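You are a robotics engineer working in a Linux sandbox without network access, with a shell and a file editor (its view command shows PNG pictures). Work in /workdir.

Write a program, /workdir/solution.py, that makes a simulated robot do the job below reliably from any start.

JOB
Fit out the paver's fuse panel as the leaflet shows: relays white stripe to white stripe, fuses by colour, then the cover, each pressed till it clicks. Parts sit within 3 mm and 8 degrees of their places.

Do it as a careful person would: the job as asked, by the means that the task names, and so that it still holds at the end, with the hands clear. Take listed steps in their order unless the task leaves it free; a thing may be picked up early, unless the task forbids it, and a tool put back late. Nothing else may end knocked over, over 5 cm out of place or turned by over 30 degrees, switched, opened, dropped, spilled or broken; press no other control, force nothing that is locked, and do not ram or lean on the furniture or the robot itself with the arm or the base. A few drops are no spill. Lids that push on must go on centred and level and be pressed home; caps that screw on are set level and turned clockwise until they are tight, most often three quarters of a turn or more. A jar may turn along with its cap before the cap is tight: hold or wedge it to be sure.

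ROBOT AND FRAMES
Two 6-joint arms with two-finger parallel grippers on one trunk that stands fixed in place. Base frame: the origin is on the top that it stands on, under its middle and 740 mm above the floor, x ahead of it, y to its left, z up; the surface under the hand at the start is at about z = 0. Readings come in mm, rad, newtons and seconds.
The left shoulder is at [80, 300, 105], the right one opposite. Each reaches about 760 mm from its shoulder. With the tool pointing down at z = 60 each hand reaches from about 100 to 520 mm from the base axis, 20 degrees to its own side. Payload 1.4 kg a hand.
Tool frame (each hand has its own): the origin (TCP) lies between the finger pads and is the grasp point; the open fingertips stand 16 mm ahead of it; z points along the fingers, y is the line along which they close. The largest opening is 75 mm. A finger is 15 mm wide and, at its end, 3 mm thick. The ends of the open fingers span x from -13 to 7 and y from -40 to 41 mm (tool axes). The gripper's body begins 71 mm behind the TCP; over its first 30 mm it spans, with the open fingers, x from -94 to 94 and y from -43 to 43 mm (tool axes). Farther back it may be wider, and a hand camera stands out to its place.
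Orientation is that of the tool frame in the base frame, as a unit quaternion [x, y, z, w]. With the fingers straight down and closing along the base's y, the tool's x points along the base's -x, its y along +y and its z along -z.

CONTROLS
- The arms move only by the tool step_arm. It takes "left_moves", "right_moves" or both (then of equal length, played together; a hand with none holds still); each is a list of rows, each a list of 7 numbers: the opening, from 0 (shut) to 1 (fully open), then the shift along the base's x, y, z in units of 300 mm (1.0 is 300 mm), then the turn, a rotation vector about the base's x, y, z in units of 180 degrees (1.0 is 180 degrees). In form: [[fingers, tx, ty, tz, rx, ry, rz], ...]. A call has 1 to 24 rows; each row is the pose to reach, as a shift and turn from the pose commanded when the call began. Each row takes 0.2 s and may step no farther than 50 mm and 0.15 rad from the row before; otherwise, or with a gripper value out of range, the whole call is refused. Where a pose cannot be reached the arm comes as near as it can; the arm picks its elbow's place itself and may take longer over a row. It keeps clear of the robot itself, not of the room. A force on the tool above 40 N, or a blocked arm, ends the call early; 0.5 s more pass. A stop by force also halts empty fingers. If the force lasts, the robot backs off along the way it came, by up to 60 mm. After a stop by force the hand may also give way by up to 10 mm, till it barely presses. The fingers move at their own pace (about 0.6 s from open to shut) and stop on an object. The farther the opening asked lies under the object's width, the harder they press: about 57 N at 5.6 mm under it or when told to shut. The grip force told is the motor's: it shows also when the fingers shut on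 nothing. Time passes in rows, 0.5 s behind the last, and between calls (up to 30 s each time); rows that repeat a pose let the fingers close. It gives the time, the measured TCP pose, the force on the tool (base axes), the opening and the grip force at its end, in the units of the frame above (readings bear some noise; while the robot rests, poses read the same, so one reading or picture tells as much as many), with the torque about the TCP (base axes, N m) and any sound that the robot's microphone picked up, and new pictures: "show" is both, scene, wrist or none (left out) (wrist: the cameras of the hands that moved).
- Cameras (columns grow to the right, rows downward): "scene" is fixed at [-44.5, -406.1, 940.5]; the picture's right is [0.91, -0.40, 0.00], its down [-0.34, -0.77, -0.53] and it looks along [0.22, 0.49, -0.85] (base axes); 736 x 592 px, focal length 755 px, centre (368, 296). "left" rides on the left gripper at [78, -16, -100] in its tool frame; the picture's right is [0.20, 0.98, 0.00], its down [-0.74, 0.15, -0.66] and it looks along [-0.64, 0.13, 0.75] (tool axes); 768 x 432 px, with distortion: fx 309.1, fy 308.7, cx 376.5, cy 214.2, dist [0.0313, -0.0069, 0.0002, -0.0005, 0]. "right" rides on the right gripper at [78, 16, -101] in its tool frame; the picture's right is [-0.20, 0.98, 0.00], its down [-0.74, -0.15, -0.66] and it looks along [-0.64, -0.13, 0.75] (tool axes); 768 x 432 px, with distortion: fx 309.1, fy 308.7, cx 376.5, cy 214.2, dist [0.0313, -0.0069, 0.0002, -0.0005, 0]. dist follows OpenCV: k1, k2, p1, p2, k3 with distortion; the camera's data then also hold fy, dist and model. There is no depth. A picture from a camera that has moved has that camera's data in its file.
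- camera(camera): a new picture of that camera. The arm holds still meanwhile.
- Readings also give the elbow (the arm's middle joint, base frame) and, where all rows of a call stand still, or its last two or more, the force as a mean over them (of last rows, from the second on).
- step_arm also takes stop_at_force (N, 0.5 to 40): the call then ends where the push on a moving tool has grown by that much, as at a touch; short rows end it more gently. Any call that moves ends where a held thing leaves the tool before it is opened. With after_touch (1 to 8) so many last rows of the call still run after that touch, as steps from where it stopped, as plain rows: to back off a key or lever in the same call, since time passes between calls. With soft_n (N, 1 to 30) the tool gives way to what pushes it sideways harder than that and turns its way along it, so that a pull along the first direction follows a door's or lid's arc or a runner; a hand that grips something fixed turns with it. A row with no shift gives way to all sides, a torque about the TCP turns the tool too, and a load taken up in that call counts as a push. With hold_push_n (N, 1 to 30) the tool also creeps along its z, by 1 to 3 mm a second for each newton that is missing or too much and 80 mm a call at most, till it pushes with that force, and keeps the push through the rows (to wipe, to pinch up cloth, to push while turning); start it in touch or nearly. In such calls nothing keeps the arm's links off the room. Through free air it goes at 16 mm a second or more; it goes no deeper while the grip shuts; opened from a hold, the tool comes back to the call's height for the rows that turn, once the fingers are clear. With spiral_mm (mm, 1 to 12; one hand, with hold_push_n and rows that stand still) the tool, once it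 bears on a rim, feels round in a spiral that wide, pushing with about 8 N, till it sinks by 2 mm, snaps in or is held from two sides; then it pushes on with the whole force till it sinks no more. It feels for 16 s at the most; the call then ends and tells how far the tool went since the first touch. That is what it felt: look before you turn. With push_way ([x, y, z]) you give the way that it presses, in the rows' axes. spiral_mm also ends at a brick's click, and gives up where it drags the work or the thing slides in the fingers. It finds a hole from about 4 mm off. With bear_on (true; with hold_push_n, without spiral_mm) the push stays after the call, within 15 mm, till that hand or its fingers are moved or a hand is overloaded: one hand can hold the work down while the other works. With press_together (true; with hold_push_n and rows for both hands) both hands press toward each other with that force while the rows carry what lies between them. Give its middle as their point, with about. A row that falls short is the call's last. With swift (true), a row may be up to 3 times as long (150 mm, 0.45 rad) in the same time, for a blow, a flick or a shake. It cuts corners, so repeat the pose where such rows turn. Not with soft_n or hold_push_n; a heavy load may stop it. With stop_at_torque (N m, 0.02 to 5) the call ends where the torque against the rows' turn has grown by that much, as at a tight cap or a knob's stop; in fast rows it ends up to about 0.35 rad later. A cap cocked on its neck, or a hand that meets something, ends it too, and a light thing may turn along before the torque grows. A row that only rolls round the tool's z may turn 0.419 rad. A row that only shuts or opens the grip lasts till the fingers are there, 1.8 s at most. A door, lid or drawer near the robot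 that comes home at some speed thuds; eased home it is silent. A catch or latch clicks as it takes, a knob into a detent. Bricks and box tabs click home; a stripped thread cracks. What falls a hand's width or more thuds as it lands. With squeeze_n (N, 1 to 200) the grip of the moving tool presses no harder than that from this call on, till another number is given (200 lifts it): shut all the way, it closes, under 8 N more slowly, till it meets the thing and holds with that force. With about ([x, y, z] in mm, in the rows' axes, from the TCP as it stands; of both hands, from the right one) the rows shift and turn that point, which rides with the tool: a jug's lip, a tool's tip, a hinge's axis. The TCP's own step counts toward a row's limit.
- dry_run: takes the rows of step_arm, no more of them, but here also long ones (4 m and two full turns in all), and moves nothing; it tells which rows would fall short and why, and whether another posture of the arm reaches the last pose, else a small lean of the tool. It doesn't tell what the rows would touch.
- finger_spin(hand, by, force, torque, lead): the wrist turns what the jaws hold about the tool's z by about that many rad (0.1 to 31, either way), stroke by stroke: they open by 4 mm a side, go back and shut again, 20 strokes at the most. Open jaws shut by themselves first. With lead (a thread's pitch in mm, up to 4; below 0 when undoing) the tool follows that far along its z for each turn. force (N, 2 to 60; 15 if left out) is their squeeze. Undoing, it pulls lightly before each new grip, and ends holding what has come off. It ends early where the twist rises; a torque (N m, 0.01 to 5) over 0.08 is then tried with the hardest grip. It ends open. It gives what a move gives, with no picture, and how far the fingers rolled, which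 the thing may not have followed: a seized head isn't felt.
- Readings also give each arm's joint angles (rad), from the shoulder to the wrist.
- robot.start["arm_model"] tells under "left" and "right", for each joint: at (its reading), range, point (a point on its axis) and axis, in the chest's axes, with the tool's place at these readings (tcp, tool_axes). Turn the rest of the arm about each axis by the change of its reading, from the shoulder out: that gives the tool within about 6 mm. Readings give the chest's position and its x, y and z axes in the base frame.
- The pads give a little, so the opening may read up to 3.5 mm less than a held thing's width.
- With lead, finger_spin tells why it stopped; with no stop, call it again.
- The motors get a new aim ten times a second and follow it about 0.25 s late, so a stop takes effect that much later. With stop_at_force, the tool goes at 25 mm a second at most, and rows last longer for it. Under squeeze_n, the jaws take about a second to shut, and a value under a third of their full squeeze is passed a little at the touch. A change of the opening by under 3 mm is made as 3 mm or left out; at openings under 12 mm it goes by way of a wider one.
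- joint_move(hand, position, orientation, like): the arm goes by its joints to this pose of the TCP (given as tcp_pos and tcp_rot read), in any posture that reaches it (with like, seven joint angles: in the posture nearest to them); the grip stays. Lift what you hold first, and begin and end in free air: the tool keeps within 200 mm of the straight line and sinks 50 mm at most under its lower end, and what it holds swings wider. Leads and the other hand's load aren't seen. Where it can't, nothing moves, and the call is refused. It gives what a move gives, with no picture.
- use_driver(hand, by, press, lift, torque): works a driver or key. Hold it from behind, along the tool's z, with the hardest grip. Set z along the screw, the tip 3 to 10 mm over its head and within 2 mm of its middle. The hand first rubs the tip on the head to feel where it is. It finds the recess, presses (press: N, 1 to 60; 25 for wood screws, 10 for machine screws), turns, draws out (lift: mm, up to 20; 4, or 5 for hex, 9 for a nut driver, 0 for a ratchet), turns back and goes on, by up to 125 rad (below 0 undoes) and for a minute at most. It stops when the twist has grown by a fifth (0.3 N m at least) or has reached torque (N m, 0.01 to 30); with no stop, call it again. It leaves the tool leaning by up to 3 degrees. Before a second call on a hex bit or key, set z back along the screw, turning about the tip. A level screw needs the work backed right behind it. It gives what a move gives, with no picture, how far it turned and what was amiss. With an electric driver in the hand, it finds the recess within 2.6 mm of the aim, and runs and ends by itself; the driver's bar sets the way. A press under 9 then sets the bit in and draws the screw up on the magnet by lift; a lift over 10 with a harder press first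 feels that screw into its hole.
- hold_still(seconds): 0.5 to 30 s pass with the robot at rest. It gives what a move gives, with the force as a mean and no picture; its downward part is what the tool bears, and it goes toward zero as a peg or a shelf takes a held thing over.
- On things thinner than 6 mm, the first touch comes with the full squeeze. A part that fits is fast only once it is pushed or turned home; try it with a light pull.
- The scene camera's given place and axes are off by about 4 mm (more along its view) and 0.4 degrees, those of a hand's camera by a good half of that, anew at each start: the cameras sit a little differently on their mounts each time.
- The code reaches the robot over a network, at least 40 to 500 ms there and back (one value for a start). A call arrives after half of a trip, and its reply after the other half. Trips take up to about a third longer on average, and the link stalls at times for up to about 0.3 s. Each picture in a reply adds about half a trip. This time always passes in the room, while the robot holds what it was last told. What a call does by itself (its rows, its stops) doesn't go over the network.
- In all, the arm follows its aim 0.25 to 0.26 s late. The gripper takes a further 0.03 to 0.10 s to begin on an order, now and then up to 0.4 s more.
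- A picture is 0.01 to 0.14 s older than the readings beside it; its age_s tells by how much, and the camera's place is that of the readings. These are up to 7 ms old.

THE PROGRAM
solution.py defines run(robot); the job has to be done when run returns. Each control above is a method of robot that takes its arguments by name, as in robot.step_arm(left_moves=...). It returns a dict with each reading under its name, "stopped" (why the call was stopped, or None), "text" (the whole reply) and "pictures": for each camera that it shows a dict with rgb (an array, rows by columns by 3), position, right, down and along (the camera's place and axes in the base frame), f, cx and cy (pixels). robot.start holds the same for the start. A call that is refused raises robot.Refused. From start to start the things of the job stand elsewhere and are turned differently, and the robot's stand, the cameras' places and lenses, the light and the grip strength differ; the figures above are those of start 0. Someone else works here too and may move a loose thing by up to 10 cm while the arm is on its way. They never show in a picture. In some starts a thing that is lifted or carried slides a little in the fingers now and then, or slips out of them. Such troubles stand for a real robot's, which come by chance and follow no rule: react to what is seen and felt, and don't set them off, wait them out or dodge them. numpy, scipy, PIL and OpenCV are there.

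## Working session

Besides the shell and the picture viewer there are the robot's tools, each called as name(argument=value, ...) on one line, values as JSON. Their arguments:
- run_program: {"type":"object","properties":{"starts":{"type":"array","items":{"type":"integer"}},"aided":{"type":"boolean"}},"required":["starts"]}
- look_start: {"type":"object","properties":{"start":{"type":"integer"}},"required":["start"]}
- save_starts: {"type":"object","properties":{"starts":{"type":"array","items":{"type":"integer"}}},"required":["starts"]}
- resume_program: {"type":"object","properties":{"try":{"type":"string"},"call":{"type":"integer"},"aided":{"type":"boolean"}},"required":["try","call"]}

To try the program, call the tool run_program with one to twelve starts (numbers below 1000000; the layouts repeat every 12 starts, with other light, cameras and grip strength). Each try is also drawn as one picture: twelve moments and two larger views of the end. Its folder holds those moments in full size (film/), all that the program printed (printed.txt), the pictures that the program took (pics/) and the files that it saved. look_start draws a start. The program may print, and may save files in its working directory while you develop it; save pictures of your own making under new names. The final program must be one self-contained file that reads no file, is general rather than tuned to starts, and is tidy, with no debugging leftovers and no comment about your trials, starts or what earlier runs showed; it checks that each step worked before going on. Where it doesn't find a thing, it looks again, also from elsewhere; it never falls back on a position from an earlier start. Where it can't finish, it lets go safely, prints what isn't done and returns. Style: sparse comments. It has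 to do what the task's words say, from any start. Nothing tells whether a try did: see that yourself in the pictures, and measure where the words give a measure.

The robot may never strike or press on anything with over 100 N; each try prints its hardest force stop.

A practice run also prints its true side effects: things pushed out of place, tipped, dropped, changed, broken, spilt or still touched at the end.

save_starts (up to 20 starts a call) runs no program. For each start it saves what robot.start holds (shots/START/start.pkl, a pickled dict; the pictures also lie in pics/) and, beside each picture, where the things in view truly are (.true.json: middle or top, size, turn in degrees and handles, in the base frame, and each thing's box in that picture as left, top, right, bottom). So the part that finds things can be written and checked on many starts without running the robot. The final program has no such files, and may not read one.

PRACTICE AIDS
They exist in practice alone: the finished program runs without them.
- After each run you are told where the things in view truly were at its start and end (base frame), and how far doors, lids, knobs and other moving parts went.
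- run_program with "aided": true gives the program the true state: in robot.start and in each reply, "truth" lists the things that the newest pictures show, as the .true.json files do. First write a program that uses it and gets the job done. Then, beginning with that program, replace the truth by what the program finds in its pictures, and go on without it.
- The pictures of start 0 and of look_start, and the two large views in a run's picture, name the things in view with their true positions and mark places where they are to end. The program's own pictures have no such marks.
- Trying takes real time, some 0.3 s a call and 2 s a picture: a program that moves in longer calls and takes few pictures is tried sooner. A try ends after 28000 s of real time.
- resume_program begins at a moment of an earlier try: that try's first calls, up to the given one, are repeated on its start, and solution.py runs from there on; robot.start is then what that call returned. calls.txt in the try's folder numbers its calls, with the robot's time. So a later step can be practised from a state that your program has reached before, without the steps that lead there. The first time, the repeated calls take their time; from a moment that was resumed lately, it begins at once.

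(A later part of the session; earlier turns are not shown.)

```bash
cd /workdir; cat src/a_geom.py src/b_panel.py src/c_arm.py
```

```text
"""Fit out the paver's fuse panel: relays, fuses, cover."""
import collections
import contextlib
import copy
import functools
import itertools
import math
import operator

import cv2
import numpy as np
from scipy.spatial.transform import Rotation

norm = np.linalg.norm
first, second = operator.itemgetter(0), operator.itemgetter(1)
UP = np.array([0., 0., 1.])
ORIGIN = np.eye(4)


class Trouble(Exception):
    """A step did not work out; it may be tried again."""


class Barred(Trouble):
    """A move was not begun, for want of room."""


# ---------------------------------------------------------------- geometry

def rotation(vector):
    return cv2.Rodrigues(np.array(vector, float))[0]


def rotvec(R):
    return Rotation.from_matrix(R).as_rotvec()


def cos_sin(deg):
    return math.cos(math.radians(deg)), math.sin(math.radians(deg))


def rx(deg):
    c, s = cos_sin(deg)
    return np.array([[1, 0, 0], [0, c, -s], [0, s, c]])


def ry(deg):
    c, s = cos_sin(deg)
    return np.array([[c, 0, s], [0, 1, 0], [-s, 0, c]])


def rz(deg):
    c, s = cos_sin(deg)
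    return np.array([[c, -s, 0], [s, c, 0], [0, 0, 1]])


def wrap(deg):
    return (deg + 180) % 360 - 180


def frame(R=None, p=(0, 0, 0)):
    T = np.eye(4)
    if R is not None:
        T[:3, :3] = R
    T[:3, 3] = p
    return T


def shift(x=0., y=0., z=0.):
    return frame(None, (x, y, z))


def raised(T, height):
    return shift(0, 0, height) @ T


def inv(T):
    return frame(T[:3, :3].T, -T[:3, :3].T @ T[:3, 3])


def apply(T, points):
    return np.asarray(points, float) @ T[:3, :3].T + T[:3, 3]


def nudged(T, step):
    """T moved by step[:3] and turned about its own origin by step[3:], in base axes."""
    return frame(rotation(step[3:]) @ T[:3, :3], T[:3, 3] + step[:3])


def gap(A, B):
    """The step that takes B to A."""
    return np.r_[A[:3, 3] - B[:3, 3], rotvec(A[:3, :3] @ B[:3, :3].T)]


def unit(v):
    return v / np.maximum(norm(v, axis=-1, keepdims=True), 1e-9)


def heading(v):
    return math.degrees(math.atan2(v[1], v[0]))


def angle(a, b):
    return float(np.degrees(np.arccos(np.clip(unit(a) @ unit(b), -1, 1))))


def tool(p, yaw=0., pitch=0., roll=0.):
    """Fingers down, camera looking along yaw; pitch swings the fingers that way."""
    return frame(rz(yaw) @ ry(-pitch) @ rx(roll) @ np.diag([-1., 1., -1.]), p)


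def spaced(reach, step):
    return step * np.arange(-(reach // step), reach // step + 1)


def corners(lo, hi):
    return np.array(list(itertools.product(*zip(lo, hi))), float)


# ---------------------------------------------------------------- pictures

class View:
    """A picture with its lens and the best estimate of its camera's pose."""

    def __init__(self, picture):
        self.rgb = np.ascontiguousarray(picture['rgb'], np.uint8)
        self.size = np.array(self.rgb.shape[1::-1])
        self.f = np.array([picture['f'], picture.get('fy', picture['f'])], float)
        self.c = np.array([picture['cx'], picture['cy']], float)
        self.dist = np.array(picture.get('dist', np.zeros(5)), float)
        axes = np.array([picture['right'], picture['down'], picture['along']], float).T
        self.read = frame(Rotation.from_matrix(axes).as_matrix(), picture['position'])
        self.pose = self.read
        self.blind = np.zeros(self.rgb.shape[:2], np.uint8)

    def project(self, points, pose=None):
        X = apply(inv(self.pose if pose is None else pose), points)
        z = np.maximum(X[..., 2], 5.)
        x, y = X[..., 0] / z, X[..., 1] / z
        k1, k2, p1, p2, k3 = self.dist
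        r = np.minimum(x * x + y * y, 3.)
        g = 1 + r * (k1 + r * (k2 + r * k3))
        u = x * g + 2 * p1 * x * y + p2 * (r + 2 * x * x)
        v = y * g + 2 * p2 * x * y + p1 * (r + 2 * y * y)
        return np.stack([u, v], -1) * self.f + self.c

    def sample(self, pixels, image=None, border=0):
        image, shape = self.rgb if image is None else image, np.shape(pixels)[:-1]
        count = math.prod(shape)
        rows = np.zeros((count // 256 + 1, 256, 2), np.float32)
        rows.reshape(-1, 2)[:count] = np.reshape(pixels, (-1, 2))
        out = cv2.remap(image, rows, None, cv2.INTER_LINEAR, borderValue=(border,) * 4)
        return out.reshape(-1, *image.shape[2:])[:count].reshape(shape + image.shape[2:]).astype(np.float32)

    def sees(self, pixels):
        return self.sample(pixels, self.blind, 255) == 0

    def hide(self, points, grow):
        """Marks the outline of a convex body as blind."""
        hull = cv2.convexHull(self.project(points).round().astype(np.int32))
        cv2.fillConvexPoly(self.blind, hull, 255)
        cv2.polylines(self.blind, [hull], True, 255, 2 * grow)


def grid(xs, ys, z):
    X, Y = np.meshgrid(xs, ys, indexing='ij')
    return np.stack([X, Y, np.full(X.shape, float(z))], -1)


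# ---------------------------------------------------------------- the panel
# Panel frame: on the table under the block's middle, x towards the colour tags, y towards the relays.

BLOCK_TOP = 36.
SLOT_Y = -15. - 19. * np.arange(6)
SOCKET_Y = 99. - 40. * np.arange(3)
SLOT_COLOURS = ('orange', 'yellow', 'green', 'blue', 'green', 'red')
SOCKET_COLOURS = ('grey', 'brown', 'grey')
HUES = dict(red=357., orange=22., yellow=51., green=135., blue=222.)

# Printed marks: middle, half sizes and inked area. Tags, numbers, stripes, names, plate lettering.
MARKS = np.array(
    [(20.5, y, BLOCK_TOP, 3., 5., 51.) for y in SLOT_Y]
    + [(-20.5, y + d, BLOCK_TOP, 3.5, 5.5, a)
       for y, d, a in zip(SLOT_Y, (-.2, -.1, -.15, .1, -.15, 0.), (49, 50, 53, 55, 55, 56))]
    + [(-20.3, y, BLOCK_TOP, 2., 10.5, 80.) for y in SOCKET_Y]
    + [(21.15, 98.85, BLOCK_TOP, 3.2, 9., 80.), (21.1, 58.95, BLOCK_TOP, 2.6, 12., 94.),
       (21.1, 18.7, BLOCK_TOP, 3.2, 12., 108.)]
    + [(-41.75, 17.95, BLOCK_TOP - 26., 4.5, 21., 255.), (-41.95, -25.3, BLOCK_TOP - 26., 4.5, 13., 131.)])


def hue_sat(rgb):
    hsv = cv2.cvtColor(np.asarray(rgb, np.float32).reshape(-1, 1, 3) / 255, cv2.COLOR_RGB2HSV)
    hsv = hsv.reshape(np.shape(rgb))
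    return hsv[..., 0], hsv[..., 1]


def hue_gap(a, b):
    return np.abs(wrap(a - b))


def bright_spots(view, where, xs, ys):
    """Small bright patches at the block's height: places in the frame `where`, and colours."""
    pixels = view.project(apply(where, grid(xs, ys, BLOCK_TOP)))
    image = view.sample(pixels)
    value = cv2.GaussianBlur(image.max(2), (0, 0), 1.)
    value[~view.sees(pixels)] = 255
    ground = cv2.morphologyEx(value, cv2.MORPH_OPEN, np.ones((13, 13)))
    peak = cv2.dilate(value, np.ones((7, 7)))
    mask = (value - ground > np.maximum(.22 * ground, 16)) & (value > (ground + peak) / 2 - 6)
    count, labels, stats, middles = cv2.connectedComponentsWithStats(
        cv2.morphologyEx(mask.astype(np.uint8), cv2.MORPH_CLOSE, np.ones((3, 3))))
    places, colours = [], []
    for k in range(1, count):
        x, y, w, h, area = stats[k]
        if 20 < area < 260 and max(w, h) < 34:
            places.append((xs[0] + middles[k, 1], ys[0] + middles[k, 0]))
            colours.append(image[y:y + h, x:x + w][labels[y:y + h, x:x + w] == k].mean(0))
    return np.array(places).reshape(-1, 2), np.array(colours).reshape(-1, 3)


def match_marks(places, colours, guess, gate):
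    """Pairs of mark and spot under a map of the marks onto the spots."""
    hue, sat = hue_sat(colours)
    far = norm(guess[:, None] - places[None], axis=2)
    for k, name in enumerate(SLOT_COLOURS):
        far[k, (hue_gap(hue, HUES[name]) > 24) | (sat < .3)] = 1e3
    far[6:, sat > .45] = 1e3
    return [(k, j) for k, j in enumerate(far.argmin(1)) if far[k, j] < gate]


def grow_match(places, colours, pairs):
    model = np.c_[MARKS[:18, :2], np.ones(18)]
    for gate in (5., 4.5, 4.):
        k, j = np.array(pairs).T
        a, b = model[k, 0] + 1j * model[k, 1], places[j] @ [1, 1j]
        scale = np.vdot(a - a.mean(), b - b.mean()) / max(np.vdot(a - a.mean(), a - a.mean()).real, 1e-9)
        z = (model[:, 0] + 1j * model[:, 1] - a.mean()) * (scale if len(k) > 1 else 1) + b.mean()
        guess = np.c_[z.real, z.imag]
        if len(k) > 5 and np.ptp(model[k, 0]) > 30 and np.ptp(model[k, 1]) > 50:
            guess = model @ np.linalg.lstsq(model[k], places[j], rcond=None)[0]
        pairs = match_marks(places, colours, guess, gate)
        if len(pairs) < 2:
            break
    return pairs


def solve_camera(view, points, pixels, noise, prior, spread):
    """The camera's pose that best explains known points, and what they tell of it."""
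    pose = view.pose
    hold = np.diag(1 / np.square(spread))
    for _ in range(8):
        now = view.project(points, pose)
        J = np.stack([(view.project(points, nudged(pose, 1e-4 * e)) - now) / 1e-4 for e in np.eye(6)], -1)
        miss = norm(pixels - now, axis=1)
        scale = np.maximum(2 * noise, 2 * np.median(miss))
        weight = 1 / noise ** 2 / (1 + (miss / scale) ** 2) ** 2
        info = np.einsum('n,nai,naj->ij', weight, J, J)
        pull = np.einsum('n,nai,na->i', weight, J, pixels - now)
        pose = nudged(pose, np.linalg.solve(info + hold, pull + hold @ gap(prior, pose)))
    return pose, info, norm(pixels - view.project(points, pose), axis=1)


def find_panel(view, stand):
    """Searches a whole picture for the panel; its pose as this picture has it, or None."""
    places, colours = bright_spots(view, stand, np.arange(130., 680.), np.arange(-480., 480.))
    if len(places) < 8:
        return None
    hue, sat = hue_sat(colours)
    tags = [np.flatnonzero((hue_gap(hue, HUES[c]) < 24) & (sat > .3)) for c in SLOT_COLOURS]
    best = []
    for a, b in itertools.combinations(range(6), 2):
        for i, j in itertools.product(tags[a], tags[b]):
            if .8 < norm(places[i] - places[j]) / (19. * (b - a)) < 1.25:
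                best = max(best, grow_match(places, colours, [(a, i), (b, j)]), key=len)
    if len(best) < 9 or sum(k < 6 for k, _ in best) < 3:
        return None
    k, j = np.array(best).T
    a, b = MARKS[k, :2] @ [1, 1j], places[j] @ [1, 1j]
    turn = np.exp(1j * np.angle(np.vdot(a - a.mean(), b - b.mean())))
    origin = b.mean() - turn * a.mean()
    return stand @ frame(rz(np.angle(turn, deg=True)), (origin.real, origin.imag, 0))


def measure_mark(view, k, margin):
    x, y, z, hx, hy, inked = MARKS[k]
    step = .33
    xs, ys = np.arange(-hx - margin, hx + margin + .01, step), np.arange(-hy - margin, hy + margin + .01, step)
    for _ in range(4):
        patch = grid(x + xs - xs.mean(), y + ys - ys.mean(), z)
        pixels = view.project(patch)
        image = view.sample(pixels)
        if k < 6:
            value = image @ np.float32([.2, .5, .3]) + .5 * np.ptp(image, axis=2)
        else:
            value = image.mean(2) if k < 18 else image[..., 0]
        rim = np.r_[value[0], value[-1], value[:, 0], value[:, -1]]
        ground, top = np.median(rim), np.percentile(value, 92)
        if top - ground < 16 or not view.sees(pixels[::3, ::3]).all():
            return None
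        weight = np.clip((value - ground) / (top - ground) - .3, 0, .5)
        x, y = np.tensordot(weight, patch[..., :2], 2) / weight.sum()
    area = (weight > .2).sum() * step ** 2
    if np.percentile(np.abs(rim - ground), 97) > .42 * (top - ground) or not .72 < area / inked < 1.4:
        return None
    return view.project((x, y, z))


def match_panel(view, reach):
    """Marks and their pixels, for a view that may be off by up to `reach`."""
    places, colours = bright_spots(view, np.eye(4), np.arange(-35. - reach, 35. + reach),
                                   np.arange(-130. - reach, 125. + reach))
    best, score = [], 0.
    for k, j in itertools.product(range(18), range(len(places))):
        off = places[j] - MARKS[k, :2]
        if norm(off) < reach:
            pairs = match_marks(places, colours, MARKS[:18, :2] + off, 3.5)
            if len(pairs) >= max(3, len(best) - 3):
                pairs = grow_match(places, colours, pairs)
                if len(pairs) - norm(off) / reach > score:
                    best, score = pairs, len(pairs) - norm(off) / reach
    k, j = np.array(best, int).reshape(-1, 2).T
    return k, view.project(np.c_[places[j], np.full(len(j), BLOCK_TOP)])


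def sight_panel(view, usable, reach):
    """The camera's pose as the panel's marks give it, with its information matrix, or None."""
    prior, spread = view.pose, np.repeat([4 * reach, reach / 60], 3)
    try:
        if reach > 2.5:
            k, pixels = match_panel(view, reach + 3)
            if len(k) < 5:
                return None
            view.pose = solve_camera(view, MARKS[k, :3], pixels, np.full(len(k), .8), prior, spread)[0]
        for margin in (2.2, 1.8):
            found = {k: measure_mark(view, k, margin) for k in np.flatnonzero(usable)}
            k = np.array([k for k in found if found[k] is not None], int)
            if len(k) < 6:
                return None
            view.pose, info, miss = solve_camera(view, MARKS[k, :3], np.array([found[i] for i in k]),
                                                 np.where(k < 18, .15, .25), prior, spread)
        return (view.pose, info) if (miss < .6).sum() >= max(6, .7 * len(k)) else None
    finally:
        view.pose = prior


# ---------------------------------------------------------------- the arms
# Joint angles are in degrees. Poses are true poses in the panel's frame unless they are called read.

JOINTS = [0, 1, 3, 4, 5, 6]
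WRIST = np.array([-44., 0., -166.3])
FOREARM = np.array([-60., 0., 245.])
BACKLASH = np.array([.2, .08, .02, .06, .11, .08])
PLAY = np.array([[.55, .95, .9, 1.1, 1., .9], [.55, 1.1, 1.2, 1.25, 1.05, .9]])
STIFFNESS = np.array([80., 80., 80., 10., 10., 10.]) * np.radians(1)

# What sets the true arm apart from its readings: joint zeros, sag, base and camera mount.
ZERO, SAG, BASE, MOUNT = slice(0, 6), slice(6, 12), slice(12, 18), slice(18, 24)
FAULTS = np.r_[np.zeros(6), 0, .04, .03, .4, .65, 0, np.zeros(12)]
FAULT_SPREAD = np.r_[.5, .7, .9, 3, 2.5, 3.5, .001, .03, .06, .08, .1, .001,
                     30, 30, 8, .012, .016, .08, 2.5, 2.5, 2.5, .004, .004, .004]


def chain(q, side):
    """The tool's read pose, and the places and axes of the joints."""
    R1 = rz(-side * q[0])
    R2, R3, R4 = R1 @ ry(q[1]), R1 @ ry(q[1] + q[2]), R1 @ ry(q[1] + q[2] + q[3])
    R6 = R4 @ rx(side * (90 - q[4])) @ rz(-side * q[5])
    foot = np.array([60., 300. * side, 105.])
    shoulder = foot + 20 * R1[:, 0]
    elbow = shoulder + 264 * R2[:, 2]
    knuckle = elbow + R3 @ FOREARM
    wrist = knuckle + 74 * R4[:, 2]
    axes = [-side * UP, R1[:, 1], R1[:, 1], R1[:, 1], -side * R4[:, 0], -side * R6[:, 2]]
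    return frame(R6, wrist - R6 @ WRIST), np.array([foot, shoulder, elbow, knuckle, wrist, wrist]), np.array(axes)


def joints_for(T, side):
    """The inverse of chain, with the elbow up, or None."""
    wrist = apply(T, WRIST) - (60., 300. * side, 105.)
    swing = heading(wrist)
    R = rz(-swing) @ T[:3, :3]
    lean = heading((R[2, 2], R[0, 2]))
    roll = math.degrees(math.asin(min(1., max(-1., R[1, 2]))))
    spin = heading((rx(roll) @ ry(-lean) @ R)[:, 0])
    c, s = cos_sin(lean)
    out, up = math.hypot(wrist[0], wrist[1]) - 20 - 74 * s, wrist[2] - 74 * c
    length = math.hypot(FOREARM[0], FOREARM[2])
    bend = (out ** 2 + up ** 2 - 264 ** 2 - length ** 2) / (2 * 264 * length)
    if abs(bend) > .97:
        return None
    q1 = heading((up, out)) - heading((264 + length * bend, length * math.sqrt(1 - bend ** 2)))
    q2 = math.degrees(math.acos(bend)) - heading(FOREARM[[2, 0]])
    return np.array([-side * swing, q1, q2, wrap(lean - q1 - q2), 90 + side * roll, -side * spin])


def jacobian(places, axes, point):
    return np.vstack([np.cross(axes, point - places).T, axes.T])


def gravity_torque(q, side):
    T, places, axes = chain(q, side)
    links = np.array([places[1:3].mean(0), places[2:4].mean(0), places[4], apply(T, (-44, 0, -100))])
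    weight = 9.81e-3 * np.array([1.47, .98, .87, .9]) * (np.arange(6)[:, None] <= [1, 2, 3, 5])
    lever = weight @ links - weight.sum(1)[:, None] * places
    return axes[:, 1] * lever[:, 0] - axes[:, 0] * lever[:, 1]


def hand_pieces(width):
    """The two fingers and their rail as convex bodies in the tool's frame."""
    outline = [(5, 0, 16), (-8, 0, 16), (5, 3, 16), (-8, 3, 16), (5, 2, -53), (-72, 2, -53), (5, 23, -53),
               (-72, 23, -53), (5, 2, -66), (-80, 2, -66), (5, 23, -66), (-80, 23, -66)]
    finger = np.array(outline, float) + (0, width / 2, 0)
    return finger, finger * (1, -1, 1), corners((-90, -62, -90), (-2, 62, -63))


class Arm:
    """One arm: its calibration, and moves that allow for the play in its soft joints."""

    def __init__(self, robot, name):
        self.robot, self.name, self.side = robot, name, 1 if name == 'left' else -1
        self.limits = np.degrees(np.array(robot.start['arm_model'][name]['range'])[JOINTS])
        self.stand = np.eye(4)
        self.faults, self.doubt = FAULTS.copy(), np.diag(FAULT_SPREAD ** 2)
        self.sightings = []
        self.opening = 1.
        self.aim = None
        self.clicks, self.part = 0, None
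        self.take(robot.start)
        self.mount = inv(self.read) @ View(robot.start['pictures'][name]).read
        self.start = self.home = self.aim = self.q
        self.play = PLAY.copy()
        self.lost = True

    def take(self, reply):
        self.reply = dict(reply, pictures=dict(reply.get('pictures') or {}))
        self.clicks += any(word in str(reply.get('heard')) for word in ('snap', 'click'))
        self.read = frame(Rotation.from_quat(reply[self.name + '_tcp_rot']).as_matrix(), reply[self.name + '_tcp_pos'])
        self.q = np.degrees(np.array(reply[self.name + '_joint angles'])[JOINTS])
        solved = joints_for(self.read, self.side)
        if solved is not None and np.abs(solved - self.q).max() < .5:
            self.q = (self.q + solved) / 2
        if self.aim is not None:
            self.q -= BACKLASH * np.tanh((self.aim - self.q) / .23)
        self.width, self.force = reply[self.name + '_width'], reply[self.name + '_force']

    def posture(self, swing, out, height, pitch):
        """Joint angles for a hand that is swung outward round its shoulder."""
        swung = frame(rz(swing * self.side), (60, 300 * self.side, 0))
        return joints_for(swung @ tool((out, 0, height), 0, pitch), self.side)

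    def base(self):
        foot = self.stand @ shift(60., 300. * self.side)
        return nudged(foot, self.faults[BASE]) @ shift(-60., -300. * self.side)

    def slack(self, q):
        return self.faults[ZERO] + self.faults[SAG] * gravity_torque(q, self.side)

    def pose(self, q=None):
        q = self.q if q is None else q
        return self.base() @ chain(q + self.slack(q), self.side)[0]

    def eye(self):
        return nudged(self.mount, self.faults[MOUNT])

    def solve(self, T, margin=3.):
        """The joint readings that put the tool at T, or None."""
        true = joints_for(inv(self.base()) @ T, self.side)
        if true is None:
            return None
        q = true - self.slack(true - self.slack(true))
        return q if (q > self.limits[:, 0] + margin).all() and (q < self.limits[:, 1] - margin).all() else None

    def predict(self, q):
        """The camera's pose, and how it changes with each fault."""
        base, (T, places, axes) = self.base(), chain(q + self.slack(q), self.side)
        camera = base @ T @ self.eye()
        J = jacobian(apply(base, places), axes @ base[:3, :3].T, camera[:3, 3]) * np.radians(1)
        whole = np.eye(6)
        whole[:3, 3:] = np.cross(np.eye(3), camera[:3, 3] - apply(base, (60., 300. * self.side, 0))).T
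        mount = np.kron(np.eye(2), (base @ T)[:3, :3])
        return camera, np.hstack([J, J * gravity_torque(q, self.side), whole, mount])

    def calibrate(self):
        hold = np.diag(FAULT_SPREAD ** -2.)
        for _ in range(3):
            H, g = hold.copy(), hold @ (FAULTS - self.faults)
            for q, sighted, weight in self.sightings:
                camera, F = self.predict(q)
                miss = gap(sighted, camera)
                weight = weight / (1 + miss @ weight @ miss / 40 * (len(self.sightings) > 4))
                H += F.T @ weight @ F
                g += F.T @ weight @ miss
            self.faults += np.linalg.solve(H, g)
        self.doubt = np.linalg.inv(H)

    def leeway(self, q, width):
        """How far the hand keeps from where the robot guards its own body."""
        T, places, _ = chain(q, self.side)
        balls = hand_balls(round(width), self.side)
        points, upper = apply(T, balls[:, :3]), places[2] - places[1]
        share = np.clip((points - places[1]) @ upper / (upper @ upper), 0, 1)
        to_upper_arm = norm(points - places[1] - share[:, None] * upper, axis=1) - 43
        return (np.minimum(to_upper_arm, GUARDED.distances(points).min(0)) - balls[:, 3]).min()

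    def widest(self):
        return max(self.width, 75 * self.opening)

    def call(self, name, **arguments):
        try:
            return getattr(self.robot, name)(**arguments)
        except self.robot.Refused as refusal:
            raise Trouble(f'{name} was refused: {refusal}') from None

    def reset(self):
        """Commands the aim outright, since relative moves drift from it; only in free air."""
        T = chain(self.aim, self.side)[0]
        self.take(self.call('joint_move', hand=self.name, position=T[:3, 3].tolist(),
                            orientation=Rotation.from_matrix(T[:3, :3]).as_quat().tolist(),
                            like=np.insert(np.radians(self.aim), 2, 0.).tolist()))
        self.lost = False

    def moves(self, aims):
        start = chain(self.aim, self.side)[0]
        steps = [gap(chain(aim, self.side)[0], start) for aim in aims]
        return [[self.opening, *map(float, step[:3] / 300), *map(float, step[3:] / np.pi)] for step in steps]

    def send(self, aims, hold=1, show=None, wary=False, **options):
        """Commands a run of joint angles."""
        rows, last = [], self.aim
        for aim in aims:
            aim = np.clip(aim, self.limits[:, 0] + .3, self.limits[:, 1] - .3)
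            for count in itertools.count(1):
                part = np.linspace(last, aim, count + 1)
                poses = [chain(a, self.side)[0] for a in part]
                steps = np.array([gap(b, a) for a, b in zip(poses, poses[1:])])
                if norm(steps[:, :3], axis=1).max() < 48 and norm(steps[:, 3:], axis=1).max() < .145:
                    break
            rows += list(part[1:])
            last = aim
        rows += [last] * hold
        while rows:
            moves = self.moves(rows[:24])
            count = next((k for k, move in enumerate(moves) if norm(move[4:]) > .9), len(moves))
            order = {self.name + '_moves': moves[:count]}
            near = wary or len(aims) and any(a[2] > 135 or self.leeway(a, self.widest()) < 25 for a in rows[:count])
            if near and 'fall short' in self.call('dry_run', **order)['text']:
                raise Barred(f'the {self.name} arm would come too near the robot')
            if show and count == len(rows):
                order['show'] = show
            reply = self.call('step_arm', **order, **options)
            self.aim, rows = rows[count - 1], rows[count:]
            self.take(reply)
            if reply['stopped'] or 'out of reach' in reply['text']:
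                self.aim, self.lost = self.q, True
                raise Trouble(f"the {self.name} arm stopped: {reply['stopped'] or 'out of reach'}")

    def lead(self, path, insist=False):
        """Aims that drag each joint along a path through its play; one that is to stay is eased, so as not to creep."""
        aims, last, offset = [], self.q, self.aim - self.q
        for q in path:
            moves = np.abs(q - last) > .06
            up, down = self.play[0], -self.play[1]
            if insist:
                up, down = np.maximum(up, offset), np.minimum(down, offset)
            eased = np.clip(offset, -.6 * self.play[1], .6 * self.play[0]) if insist else offset
            offset = np.where(moves, np.where(q > last, up, down), eased)
            last = np.where(moves, q, last)
            aims.append(last + offset)
        return aims

    def jacobian(self, point):
        base, (_, places, axes) = self.base(), chain(self.q + self.slack(self.q), self.side)
        return jacobian(apply(base, places), axes @ base[:3, :3].T, point) * np.radians(1)

    def settle(self, T, tip=(0, 0, 16), within=.7, tries=6, lever=50.):
        """Works a point of the tool onto its place, mostly with the finer joints of the wrist."""
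        weight = np.array([1, 1, .5, 50, 50, lever])
        for attempt in range(tries + 1):
            now = self.pose()
            miss = gap(T @ shift(*tip), now @ shift(*tip)) * weight
            if max(norm(miss[:3]) / within, norm(miss[3:]) / 1.2) < 1 + attempt / 8 or attempt == tries:
                return
            J = self.jacobian(apply(now, tip)) * weight[:, None]
            free = (np.abs(np.linalg.lstsq(J, miss, rcond=None)[0]) > .25) | (np.arange(6) > 2)
            step, before = np.zeros(6), self.q
            step[free] = np.linalg.lstsq(J[:, free], miss, rcond=None)[0]
            try:
                self.send(self.lead([self.q + step], True))
            except Barred:
                return
            offset, moved = self.aim - self.q, np.abs(self.q - before) > .2
            for way, seen in zip(self.play, (offset, -offset)):
                way += .3 * (moved & (np.abs(seen - way) < .4 * way)) * (seen - way)

    def follow(self, poses, **options):
        path = [self.solve(T, -15.) for T in poses]
        if any(q is None for q in path):
            raise Trouble('out of reach')
        self.send(self.lead(path), **options)

    def slide(self, T, pace=15., **options):
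        """Moves the tool along a straight line."""
        start = self.pose()
        step = gap(T, start)
        count = math.ceil(max(norm(step[:3]) / pace, np.degrees(norm(step[3:])) / 5, 1))
        self.follow([nudged(start, step * k / count) for k in range(1, count + 1)], **options)

    def grip(self, width, hold=4, squeeze=200, **options):
        self.opening = float(np.clip(width / 75., 0, 1))
        self.send([], hold, squeeze_n=squeeze, **options)

    def softness(self, point):
        """By how many mm a point of the tool yields to a vertical newton."""
        return 1e-3 * self.jacobian(point)[2] ** 2 @ (1 / np.radians(STIFFNESS))

    def push(self, T, tip, force, **options):
        """Bears down with a point of the tool, on the vertical through its place at T."""
        T = raised(T, apply(self.pose(), tip)[2] - apply(T, tip)[2])
        give = -force * 1e-3 * self.jacobian(apply(T, tip))[2] / np.radians(1) / STIFFNESS
        q = self.solve(T, -9.)
        aim = (self.q if q is None else q) + give + np.tanh(give / .3) * self.play.mean(0)
        self.send(np.linspace(self.aim, aim, 3)[1:], **options)

    def blinkered(self, picture, width, grow):
        view = View(picture)
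        view.arm, view.q, view.pose = self, self.q, self.eye()
        for piece in hand_pieces(width):
            view.hide(piece, grow)
        view.pose = self.pose() @ self.eye()
        return view

    def view(self):
        """The picture of the last reply, or a new one."""
        picture = self.reply['pictures'].pop(self.name, None)
        return self.blinkered(picture or self.robot.camera(camera=self.name)['pictures'][self.name], self.width, 2)
```

```bash
cd /workdir; cat src/d_room.py src/e_fit.py src/f_parts.py
```

```text
# ---------------------------------------------------------------- keeping clear

def box(T, lo, hi, radius=0.):
    lo, hi = np.array(lo, float), np.array(hi, float)
    return inv(T @ shift(*(lo + hi) / 2)), (hi - lo) / 2, radius


def rod(a, b, radius):
    along = unit(b - a)
    across = unit(np.cross(along, (.6, .7, .39)))
    return box(frame(np.c_[across, np.cross(along, across), along], a), (0, 0, 0), (0, 0, norm(b - a)), radius)


def pierces(a, b, half):
    """Whether the lines from a to b pass through a box round the origin."""
    way = b - a
    way = np.where(np.abs(way) < 1e-6, 1e-6, way)
    middle, spread = -a / way, half / np.abs(way)
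    return np.maximum((middle - spread).max(-1), 0) < np.minimum((middle + spread).min(-1), 1)


class Room:
    """Obstacles as boxes with rounded edges."""

    def __init__(self, boxes):
        self.boxes = list(boxes)
        self.T, self.half, self.radius = (np.array(column) for column in zip(*self.boxes))

    def local(self, points):
        return points @ self.T[:, :3, :3].transpose(0, 2, 1) + self.T[:, None, :3, 3]

    def distances(self, points):
        """From each box to each point; below zero inside."""
        out = np.abs(self.local(points)) - self.half[:, None]
        x, y, z = out[..., 0], out[..., 1], out[..., 2]
        outside = np.sqrt(np.maximum(x, 0) ** 2 + np.maximum(y, 0) ** 2 + np.maximum(z, 0) ** 2)
        return outside + np.minimum(np.maximum(np.maximum(x, y), z), 0) - self.radius[:, None]

    def gaps(self, arm, q, width, load=np.zeros((0, 3))):
        """How near the arm and its load come to each box, and last to the robot's own body."""
        T, places, axes = chain(q + arm.slack(q), arm.side)
        balls = hand_balls(round(width), arm.side)
        motor = places[4] + 62 * arm.side * axes[4]
        links = np.vstack([np.linspace(places[2], places[3], 6), (places[3] + places[4]) / 2, motor])
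        points = apply(arm.base(), np.vstack([apply(T, balls[:, :3]), links, apply(T, load)]))
        radii = np.r_[balls[:, 3], np.full(len(links), 48.), np.zeros(len(load))]
        return np.r_[(self.distances(points) - radii).min(1), arm.leeway(q, width)]

    def hides(self, eye, points):
        half = (self.half + self.radius[:, None])[:, None]
        return pierces(self.local(eye[None]), self.local(points), half).any(0)


@functools.lru_cache(None)
def hand_balls(width, side):
    """Balls that outline a hand in its tool's frame: middles and radii."""
    balls = []
    for z in (16, 10, 3, -6, -18, -32, -46, -62):
        back, thick = -9 - .92 * (16 - z), min(3 + .28 * (16 - z), 23)
        balls += [(x, s * (width / 2 + y), z, 0) for x in np.linspace(back, 6, 3 + (16 - z) // 14)
                  for y in (0, thick) for s in (1, -1)]
    balls += [(x, y, -84, 18) for x in (-78, -44, -11) for y in (-46, -15, 15, 46)]
    balls += [(x, -16 * side * x / 78, -100, r) for x, r in ((25, 14), (50, 14), (78, 22))]
    balls += [(-44, 0, z, 38) for z in (-125, -150, -175)]
    return np.array(balls)


def arm_boxes(arm, q=None, radius=45.):
    q = arm.q if q is None else q
    T, places, _ = chain(q, arm.side)
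    joints = apply(arm.base(), np.vstack([places[1:5], apply(T, (-44, 0, -80))]))
    return [rod(a, b, radius) for a, b in zip(joints, joints[1:])] + [box(arm.pose(q), (-94, -62, -120), (98, 62, 16))]


def robot_boxes(stand):
    boxes = [box(stand, (0, 0, -50), (0, 0, 40), 52.), box(stand, (-150, -8, 0), (0, 8, 900), 18.)]
    boxes += [box(stand, (60, y, 0), (60, y, 100), 46.) for y in (300, -300)]
    return boxes + [box(stand, (20, y - 102, -5), (100, y + 102, 4)) for y in (300, -300)]


def robot_bounds(stand):
    """The room round its trunk and feet that the robot keeps its hands out of."""
    return ([box(stand, (0, 0, -50), (0, 0, 66), 52.)]
            + [box(stand, (60, y, 0), (60, y, 100), 61.) for y in (300, -300)]
            + [box(stand, (31.5, y - 111.5, -50), (88.5, y + 111.5, 56)) for y in (300, -300)])


GUARDED = Room(robot_bounds(ORIGIN))


def route(arm, goal, room, margin):
    """Joint angles that lead to the goal clear of the room, or None."""
    lever = np.array([8., 8., 6., 5., 5., 3.])
    width = arm.widest()
    load = apply(arm.part.held, arm.part.shape.hull) if arm.part else np.zeros((0, 3))
    ends = [room.gaps(arm, q, width, load) for q in (arm.q, goal)]
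    margin = np.minimum(margin, np.minimum(*ends) - 1.5)

    def leg(a, b):
        path = np.linspace(a, b, math.ceil(norm((b - a) * lever) / 30) + 2)[1:]
        order = np.argsort((np.arange(len(path)) * .618 + .5) % 1)
        return list(path) if all((room.gaps(arm, path[k], width, load) > margin).all() for k in order) else None

    lifts = sorted(itertools.product((0, 6, 14, 28, 45), (0, 8, 18, 35)), key=sum)
    detours = [np.array([0, -a, -b, (a + b) / 2, 0, 0]) for a, b in lifts]
    for detour in detours + list(np.random.default_rng(0).normal(0, 22, (80, 6))):
        for shares in ((.5,), (.05, .95)):
            stops = [np.clip(arm.q + share * (goal - arm.q) + detour, arm.limits[:, 0] + 3, arm.limits[:, 1] - 3)
                     for share in shares]
            path = []
            for a, b in zip([arm.q] + stops, stops + [goal]):
                part = leg(a, b)
                if part is None:
                    break
                path += part
            else:
                return path
    return None


# ---------------------------------------------------------------- shapes in pictures

def ramp(value, none, full):
    return np.clip((value - none) / (full - none), 0, 1)


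def paint_masks(view, window=np.s_[:, :]):
    """For each paint, a function that tells how much each pixel looks like it."""
    def tints(rgb):
        r, g, b = np.moveaxis(np.log(rgb.astype(np.float32) + 4), -1, 0)
        return r - g, b - g, g, .55 * r + .28 * g - .83 * b, .83 * r - 1.38 * g + .55 * b

    _, _, light, warm, off = tints(view.rgb[::6, ::6])
    wood = (warm > .12) & (warm < .6) & (np.abs(off + .03) < .1) & (light > 3.9)
    usual = (4.75, .28, -.03)
    if wood.sum() > 200:
        wood &= warm > np.percentile(warm[wood], 80) - .12
        usual = [np.median(tint[wood]) for tint in (light, warm, off)]
    red, blue, light, warm, off = tints(cv2.GaussianBlur(view.rgb[window], (0, 0), .8))
    light, warm, off = light - usual[0], warm - usual[1], off - usual[2]
    neutral = ramp(warm, -.08, -.18) * ramp(np.abs(off), .16, .1) * ramp(blue, .36, .26)
    return dict(
        red=lambda: ramp(red, .5, .7) * ramp(blue, -.55, -.38),
        orange=lambda: ramp(red, .36, .48) * ramp(blue, -.45, -.62),
        yellow=lambda: ramp(blue, -.52, -.72) * ramp(np.abs(red - .14), .26, .16),
        green=lambda: ramp(red, -.18, -.38) * ramp(blue, 0, -.16),
        blue=lambda: ramp(blue, .34, .5),
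        brown=lambda: ramp(off, .045, .1) * ramp(off, .42, .3) * ramp(warm, .7, .45),
        grey=lambda: neutral * ramp(light, -.95, -.65),
        brass=lambda: ramp(warm + .3 * np.maximum(light, 0), .13, .27) * ramp(np.abs(off + .12), .22, .15),
        steel=lambda: ramp(warm, -.02, -.14) * ramp(np.abs(off), .2, .12) * ramp(blue, .36, .26),
        pale=lambda: ramp(warm, -.02, -.12) * ramp(np.abs(off), .16, .1) * ramp(light, -.05, .2),
        dark=lambda: ramp(warm, -.05, -.15) * ramp(np.abs(off), .2, .12) * ramp(light, .35, 0),
        ink=lambda: light,
        slit=lambda: -light)


def outline(points, front, back, pace):
    """The edges round a face as (from, to, its normal, the next face's normal), cut into short runs."""
    points = np.array(points, float)
    if np.cross(points[1] - points[0], points[2] - points[1]) @ front < 0:
        points = points[::-1]
    edges = []
    for a, b in zip(points, np.roll(points, -1, 0)):
        stops = np.linspace(a, b, math.ceil(norm(b - a) / pace) + 1)
        beyond = unit(np.cross(b - a, front)) if back is None else back
        edges += [(c, d, front, beyond) for c, d in zip(stops, stops[1:])]
    return edges


def face(lo, hi, axis, level):
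    points = corners(np.delete(lo, axis), np.delete(hi, axis))[[0, 1, 3, 2]]
    return np.insert(points, axis, level, axis=1)


def solid(lo, hi, pace):
    faces = [(face(lo, hi, k, end[k]), way * np.eye(3)[k]) for k in range(3) for way, end in ((-1, lo), (1, hi))]
    return [e for points, normal in faces for e in outline(points, normal, None, pace) if tuple(e[2]) > tuple(e[3])]


def plate(lo, hi, pace, sides=2):
    """A rectangle that shows from both sides, or is printed on a top face."""
    axis = int(np.argmin(np.subtract(hi, lo)))
    return outline(face(lo, hi, axis, lo[axis]), np.eye(3)[axis], np.eye(3)[axis] * (1 - sides), pace)


class Shape:
    """A box-like body with its edges by paint; the body's own paint is None."""

    def __init__(self, lo, hi, pace, extras=(), bottom=None, pins=()):
        pieces = [(None, 1., solid(lo, hi, pace)), *extras]
        self.lo, self.hi = np.array(lo, float), np.array(hi, float)
        self.middle, self.half = (self.lo + self.hi) / 2, (self.hi - self.lo) / 2
        self.bottom = lo[2] if bottom is None else bottom
        self.pins = np.array(pins, float)
        self.paints = [paint for paint, _, _ in pieces]
        self.ends = np.cumsum([0] + [len(edges) for _, _, edges in pieces])
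        self.weight = np.concatenate([np.full(len(edges), weight) for _, weight, edges in pieces])
        self.a, self.b, self.front, self.back = map(np.array, zip(*[e for _, _, edges in pieces for e in edges]))
        shares = np.vstack([corners((-.7,) * 3, (.7,) * 3), .6 * np.eye(3), -.6 * np.eye(3)])
        self.inside = self.middle + self.half * shares
        self.radius = norm(self.a - self.middle, axis=1).max()
        self.foot = np.array([lo[0], lo[1], self.bottom])
        rim = [edge[0] for edge in solid(self.foot, hi, 3 * pace)]
        self.hull = np.unique([*rim, *corners(self.foot, hi)], axis=0)


class Evidence:
    """What one view shows round a point, made ready to rate poses of a shape."""

    def __init__(self, view, shape, colour, point, slack=15.):
        self.view, self.shape = view, shape
        self.scale = view.f[0] / max(norm(point - view.pose[:3, 3]), 60.)
        self.weight = min(self.scale, 1.6)
        reach = shape.radius + slack
        pixels = view.project(point + corners((-reach, -reach, -min(reach, 45)), (reach, reach, min(reach, 45))))
        self.corner = np.clip(pixels.min(0), 0, view.size - 16).astype(int)
        far = np.clip(pixels.max(0), self.corner + 16, view.size).astype(int)
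        window = np.s_[self.corner[1]:far[1], self.corner[0]:far[0]]
        self.clear = (view.blind[window] == 0).astype(np.float32)
        masks = paint_masks(view, window)
        self.masks = [masks[paint or colour]().astype(np.float32) for paint in shape.paints]
        image = cv2.GaussianBlur(view.rgb[window].astype(np.float32), (0, 0), .8)
        gx, gy = (cv2.Sobel(image, -1, 1 - k, k) / 8 for k in (0, 1))
        doubled = np.dstack([(gx * gx - gy * gy).sum(2), 2 * (gx * gy).sum(2)])
        peak = cv2.dilate(norm(doubled, axis=2), np.ones((5, 5))) + (2 + .025 * image.mean(2)) ** 2
        self.edges = doubled * (self.clear / peak)[..., None]
        self.fields = {}

    def field(self, blur):
        """Per paint: edge directions and the slope of its mask, softened to reach about `blur` mm."""
        if blur not in self.fields:
            sigma = max(blur * self.scale, .5)
            gain = math.hypot(sigma, 1.) * self.clear[..., None]
            edges = cv2.GaussianBlur(self.edges, (0, 0), sigma)
            soft = [cv2.GaussianBlur(mask, (0, 0), sigma) for mask in self.masks]
            self.fields[blur] = [np.dstack([edges, cv2.Sobel(m, -1, 1, 0) * .3, cv2.Sobel(m, -1, 0, 1) * .3]) * gain
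                                 for m in soft], np.dstack([(soft[0] - .5) * self.clear, self.clear])
        return self.fields[blur]

    def rate(self, poses, blur):
        """For each pose: outline matched and outline in view (mm), and how the body's inside agrees."""
        shape, view, (fields, body) = self.shape, self.view, self.field(blur)
        R, p = poses[:, :3, :3], poses[:, None, :3, 3]
        eye = (view.pose[:3, 3] - p) @ R
        middles = (shape.a + shape.b) / 2
        sight = unit(eye - middles)
        facing = np.array([(sight * normal).sum(-1) for normal in (shape.front, shape.back)])
        front, back = facing > 0
        distinct = np.where(front & back, ramp(facing.min(0) * shape.half.min(), .3, 1.2), 1)
        a, b, inside = (points @ R.transpose(0, 2, 1) + p for points in (shape.a, shape.b, shape.inside))
        shown = front | back
        extra = np.s_[:, shape.ends[1]:]
        shown[extra] &= ~pierces(eye - shape.middle, middles[None][extra] - shape.middle, shape.half - .3)
        a, b = view.project(a), view.project(b)
        at, way = (a + b) / 2 - self.corner, unit(b - a)
        seen = np.hstack([view.sample(at[:, i:j], field) for field, i, j in zip(fields, shape.ends, shape.ends[1:])])
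        x, y = way[..., 0], way[..., 1]
        match = (seen[..., 0] * (y * y - x * x) - seen[..., 1] * 2 * x * y
                 + .6 * (seen[..., 2] * y - seen[..., 3] * x) * (1. * front - back))
        length = norm(np.cross(shape.b - shape.a, sight), axis=-1) * shown * distinct * shape.weight
        filled = view.sample(view.project(inside) - self.corner, body)
        return (length * match).sum(1), (length * view.sample(at, self.clear)).sum(1), filled.mean(1)

    def pinned(self, poses):
        """For each pose, how well the pins that would show have their paint."""
        shape, view, size = self.shape, self.view, 2 * round(2 * self.scale) + 1
        if not len(shape.pins):
            return 0.
        mask = cv2.GaussianBlur(cv2.dilate(self.masks[1], np.ones((size, size))), (0, 0), max(.7 * self.scale, .5))
        R, p = poses[:, :3, :3], poses[:, None, :3, 3]
        hidden = pierces((view.pose[:3, 3] - p) @ R - shape.middle, shape.pins[None] - shape.middle, shape.half - .3)
        pixels = view.project(shape.pins @ R.transpose(0, 2, 1) + p) - self.corner
        return (~hidden * view.sample(pixels, (mask - .35) * self.clear)).sum(1)


def rating(evidence, poses, blur):
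    total = np.zeros(len(poses))
    for part in np.array_split(np.arange(len(poses)), len(poses) // 400 + 1):
        for one in evidence:
            matched, _, filled = one.rate(poses[part], blur)
            total[part] += one.weight * (matched + (2 + min(blur, 2.)) * min(one.shape.radius, 40.) * filled[:, 0])
    return total


def verdict(evidence, poses):
    """A rating that tells which way round a body is."""
    poses = np.array(poses)
    return rating(evidence, poses, .7) + sum(8 * one.weight * one.pinned(poses) for one in evidence)


def quality(evidence, pose):
    """The share of the outline that is found, of the body that has its paint, and that is in view."""
    matched, length, filled = (sum(np.array(v) * one.weight for v, one in zip(column, evidence))[0]
                               for column in zip(*[one.rate(pose[None], .6) for one in evidence]))
    weight = sum(one.weight for one in evidence)
    return matched / max(length, 1.), filled[0] / max(filled[1], 1e-3) + .5, filled[1] / weight


def varied(pose, pivot, axes, steps):
    """The pose shifted (mm) and turned (degrees) about one of its points by each step."""
    turns = Rotation.from_rotvec(np.radians(steps[:, 3:]) @ axes.T).as_matrix()
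    out = np.tile(np.eye(4), (len(steps), 1, 1))
    out[:, :3, :3] = turns @ pose[:3, :3]
    out[:, :3, 3] = apply(pose, pivot) + steps[:, :3] @ axes.T - out[:, :3, :3] @ pivot
    return out


def refine(evidence, pose, spread, blurs=(2., 1., .4), axes=np.eye(3), hold=.3):
    """The best pose near a given one, and its rating; `spread` tells how free it is each way."""
    rng, pivot, spread = np.random.default_rng(0), evidence[0].shape.middle, np.array(spread, float)
    count = 14 * np.count_nonzero(spread)
    weights = np.log(count // 4 + .5) - np.log(np.arange(count // 4) + 1)
    weights /= weights.sum()
    mean, cover = np.zeros(6), np.eye(6)
    for blur in blurs:
        for _ in range(5):
            draws = rng.normal(size=(count // 2, 6)) @ np.linalg.cholesky(cover).T
            draws = np.vstack([draws, -draws])
            tried = (mean + draws) * (spread > 0)
            rates = rating(evidence, varied(pose, pivot, axes, tried * spread), blur) - hold * (tried ** 2).sum(1)
            best = draws[np.argsort(-rates)[:len(weights)]] * (spread > 0)
            mean, cover = mean + weights @ best, .25 * cover + .8 * best.T * weights @ best + 1e-6 * np.eye(6)
    pose = varied(pose, pivot, axes, mean[None] * spread)
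    return pose[0], rating(evidence, pose, blurs[-1])[0]


def best_seeds(evidence, seeds, count, blur):
    """The likeliest poses among the seeds, no two of them alike."""
    shape, chosen = evidence[0].shape, []
    seeds = seeds[np.argsort(-rating(evidence, seeds, blur))]
    while len(seeds) and len(chosen) < count:
        chosen.append(seeds[0])
        apart = (seeds - seeds[0])[:, :3] @ np.c_[corners(shape.lo, shape.hi), np.ones(8)].T
        seeds = seeds[norm(apart, axis=1).max(1) > 12]
    return chosen


# ---------------------------------------------------------------- the parts
# A part's frame: the middle of its head, z up when it is fitted, x across the panel.

def prong(x, y, half_x, half_y, top, bottom):
    edges = plate((x - half_x, y - half_y, bottom), (x + half_x, y + half_y, top), 4.5)
    return [e for e in edges if min(e[0][2], e[1][2]) < top - .1]


FUSE = Shape((-14.3, -3.7, -21.6), (14.3, 3.7, 0), 6., bottom=-34.4, extras=[
    ('steel', 1.1, [e for x in (-8.2, 8.2) for e in prong(x, 0, 4.3, 0, -21.6, -34.4)])])
PINS = ((-10.2, 0, 0, 3.1), (6.2, 0, 3.1, 0), (0, 8.6, 3.1, 0), (0, -8.6, 3.1, 0))
RELAY = Shape((-13.9, -13.9, -28), (13.9, 13.9, 0), 6., bottom=-38., extras=[
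    ('brass', 1.2, [e for pin in PINS for e in prong(*pin, -28, -38)]),
    ('ink', 1., plate((-12.3, -10.5, 0), (-7.3, 10.5, 0), 5.5, 1))],
    pins=[(*pin[:2], z) for pin in PINS for z in (-30.5, -33.5, -36.5)])
LABEL_Y = 96.8
COVER = Shape((-29.3, -127.3, -36), (29.3, 127.3, 0), 15., extras=[
    ('yellow', 1.5, [e for y in (-LABEL_Y, LABEL_Y) for e in plate((-22, y - 17.2, 0), (22, y + 17.2, 0), 9., 1)])])
RACK = Shape((-20.5, -114, -18), (20.5, 114, 0), 20., extras=[
    ('slit', 1., [e for y in range(-95, 96, 38) for e in plate((-13, y - .8, 0), (13, y + .8, 0), 9., 1)])])
LEAFLET = Shape((3, -212, -2), (305, 212, 0), 30.)

CUBE_TURNS = Rotation.create_group('O').as_matrix().round()
LYING = [rx(90), rx(-90), ry(90), ry(-90)]
RESTS = {FUSE: [rx(90), rx(-90)], RELAY: [np.eye(3), *LYING, rx(180)], COVER: [np.eye(3)]}
NAMES = {FUSE: 'fuse', RELAY: 'relay', COVER: 'cover'}
SEATED = {FUSE: 58., RELAY: 54., COVER: 64.}


def resting(shape, R, x, y):
    """The pose on the table of a part so turned, with the middle of its body over (x, y)."""
    low = (shape.hull @ R[2]).min() - .4 * (shape is FUSE)
    return frame(R, (x - R[0] @ shape.middle, y - R[1] @ shape.middle, -low))


def nearest_rest(shape, pose):
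    rest = max(RESTS[shape], key=lambda R: R[2] @ pose[2, :3])
    return resting(shape, rz(heading((pose[:3, :3] @ rest.T)[:, 0])) @ rest, *apply(pose, shape.middle)[:2])


def apart(shape, A, B):
    """How far the body's corners lie from each other in two poses."""
    points = corners(shape.lo, shape.hi)
    return norm(apply(A, points) - apply(B, points), axis=1).max()


class Part:
    """Its pose is known on the table or in the panel; in a hand, `held` is its pose in the tool's frame."""

    def __init__(self, shape, colour, y=0.):
        self.shape, self.colour = shape, colour
        self.name = NAMES[shape] if shape is COVER else f'{colour} {NAMES[shape]}'
        self.seats = [frame(rz(a), (0, y, SEATED[shape])) for a in ((0,) if shape is RELAY else (0, 180))]
        self.pose = self.held = self.near = None
        self.fitted = False
        self.failures, self.dragged_from, self.surprise = [], [], []

    def place(self, pose):
        """A fuse that stands well above the table has its blades down in a slot, out of sight."""
        if pose is not None and self.shape is FUSE and pose[2, 2] < -.8 and apply(pose, FUSE.middle)[2] > 18:
            pose = pose @ frame(rx(180), 2 * FUSE.middle)
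        self.pose = pose

    def middle(self):
        return apply(self.pose, self.shape.middle)


def turned(shape, pose):
    """The pose with the body turned in place by every quarter turn."""
    return np.array([pose @ frame(R, shape.middle - R @ shape.middle) for R in CUBE_TURNS])


def fit_loose(evidence, point):
    """The pose of a part that lies or stands somehow near a point."""
    shape = evidence[0].shape
    if shape is FUSE:
        tilts, yaws, levels = [rx(90), rx(60), rx(120), ry(90), np.eye(3)], range(0, 360, 18), point[2:]
    else:
        tilts, yaws, levels = [np.eye(3), rx(-90)], range(0, 360, 18), (14, 24) if point[2] < 35 else (24, 50)
    places = np.vstack([grid(point[0] + spaced(8, 4), point[1] + spaced(8, 4), z).reshape(-1, 3) for z in levels])
    seeds = np.array([frame(R, p - R @ shape.middle) for R in [rz(a) @ t for a in yaws for t in tilts] for p in places])
    fits = [refine(evidence, seed, (2, 2, 2, 7, 7, 7)) for seed in best_seeds(evidence[:3], seeds, 3, 2.)]
    pose = max(fits, key=second)[0]
    seeds = turned(shape, pose)
    fits = [refine(evidence, seeds[k], (1, 1, 1, 2, 2, 2), (1., .4)) for k in np.argsort(-verdict(evidence, seeds))[:4]]
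    pose, rate = fits[verdict(evidence, [fit[0] for fit in fits]).argmax()]
    rest = nearest_rest(shape, pose)
    if apart(shape, rest, pose) < 5:
        rest, rest_rate = refine(evidence, rest, (1, 1, 0, 0, 0, 2), (1., .4))
        pose = rest if rest_rate > .88 * rate else pose
    return pose


def way_round(evidence, pose, margin=.07):
    """The pose, or the same body turned in place where that fits the pictures clearly better."""
    shape = evidence[0].shape
    poses = turned(shape, pose)[np.abs(np.abs(CUBE_TURNS) @ shape.half - shape.half).max(1) < 1]
    rates, now = verdict(evidence, poses), verdict(evidence, [pose])[0]
    say('  way round', float(now), np.sort(rates)[::-1][:3].round())
    return poses[rates.argmax()] if rates.max() - now > margin * abs(now) else pose


def grounded(shape, pose, eye):
    """The pose moved along the line of sight till it rests on the table."""
    rest, middle = nearest_rest(shape, pose), apply(pose, shape.middle)
    slide = (middle - eye) * (apply(rest, shape.middle) - middle)[2] / (middle - eye)[2]
    return shift(*slide[:2]) @ rest


def fit_near(evidence, pose, pivot, axes, ranges, spread, count=3):
    """The best pose within ranges of shifts and turns, which favours the expected one, and its rating."""
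    steps = np.array(list(itertools.product(*ranges)), float)
    seeds = varied(pose, pivot, axes, steps)
    tolls = 6 * np.square(steps / np.maximum(np.abs(steps).max(0), 1e-3)).sum(1)
    rates, fits = rating(evidence, seeds, 1.2) - tolls, []
    for _ in range(count):
        k = rates.argmax()
        rates[(np.abs(steps - steps[k]) / np.repeat([5, 2.3 * max(spread[3:])], 3)).max(1) < 1] = -np.inf
        fit, rate = refine(evidence, seeds[k], spread, (1., .4, .25), axes, 1.5)
        fits.append((fit, rate - tolls[k]))
    best = max(fits, key=second)
    flipped = way_round(evidence, best[0])
    if flipped is best[0]:
        return best
    if not spread[2]:
        flipped = grounded(evidence[0].shape, flipped, evidence[0].view.pose[:3, 3])
    fits = [best, refine(evidence, flipped, spread, (1., .4, .25), axes, 1.5)]
    return fits[verdict(evidence, [fit[0] for fit in fits]).argmax()]


def sight_axes(evidence, hand, held):
    """Across the line of sight to a held part, nearly along the fingers' closing, and along that line."""
    along = unit(apply(hand @ held, evidence[0].shape.middle) - evidence[0].view.pose[:3, 3])
    across = unit(np.cross(hand[:3, 1], along))
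    return np.c_[across, np.cross(along, across), along]


def fit_held(evidence, hand, held, pinch, trust):
    """How a part lies in the fingers now. One picture tells its distance badly, so that is only trusted in part."""
    shape, pose, point = evidence[0].shape, hand @ held, apply(inv(held), pinch)
    turn = min(6., 200 / shape.radius)

    def within(shifts, swing, count):
        ranges = [shifts, [0], shifts, [0], spaced(swing * turn, turn), [0]]
        return fit_near(evidence, pose, point, hand[:3, :3], ranges, (1.5, .5, 1.5, .7, turn / 1.5, .7), count)

    near, far = within(spaced(6, 2), 2, 3), within(spaced(12, 3), 20 if shape is FUSE else 6, 6)
    fit = far[0] if far[1] > 1.05 * near[1] + 12 else near[0]
    along = sight_axes(evidence, hand, inv(hand) @ fit)[:, 2]
    depth = (apply(fit, point) - apply(pose, point)) @ along
    return inv(hand) @ shift(*-along * (1 - trust) * np.clip(depth, -5, 5)) @ fit, quality(evidence, fit)[0]


def track_held(evidence, hand, held):
    """The same for a part that should not have moved."""
    axes = sight_axes(evidence, hand, held)
    fit, _ = refine(evidence, hand @ held, (1.5, .5, .25, .5, 1.2, .5), (1.5, .7, .3), axes, 2.5)
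    return inv(hand) @ fit, quality(evidence, fit)[0]
```

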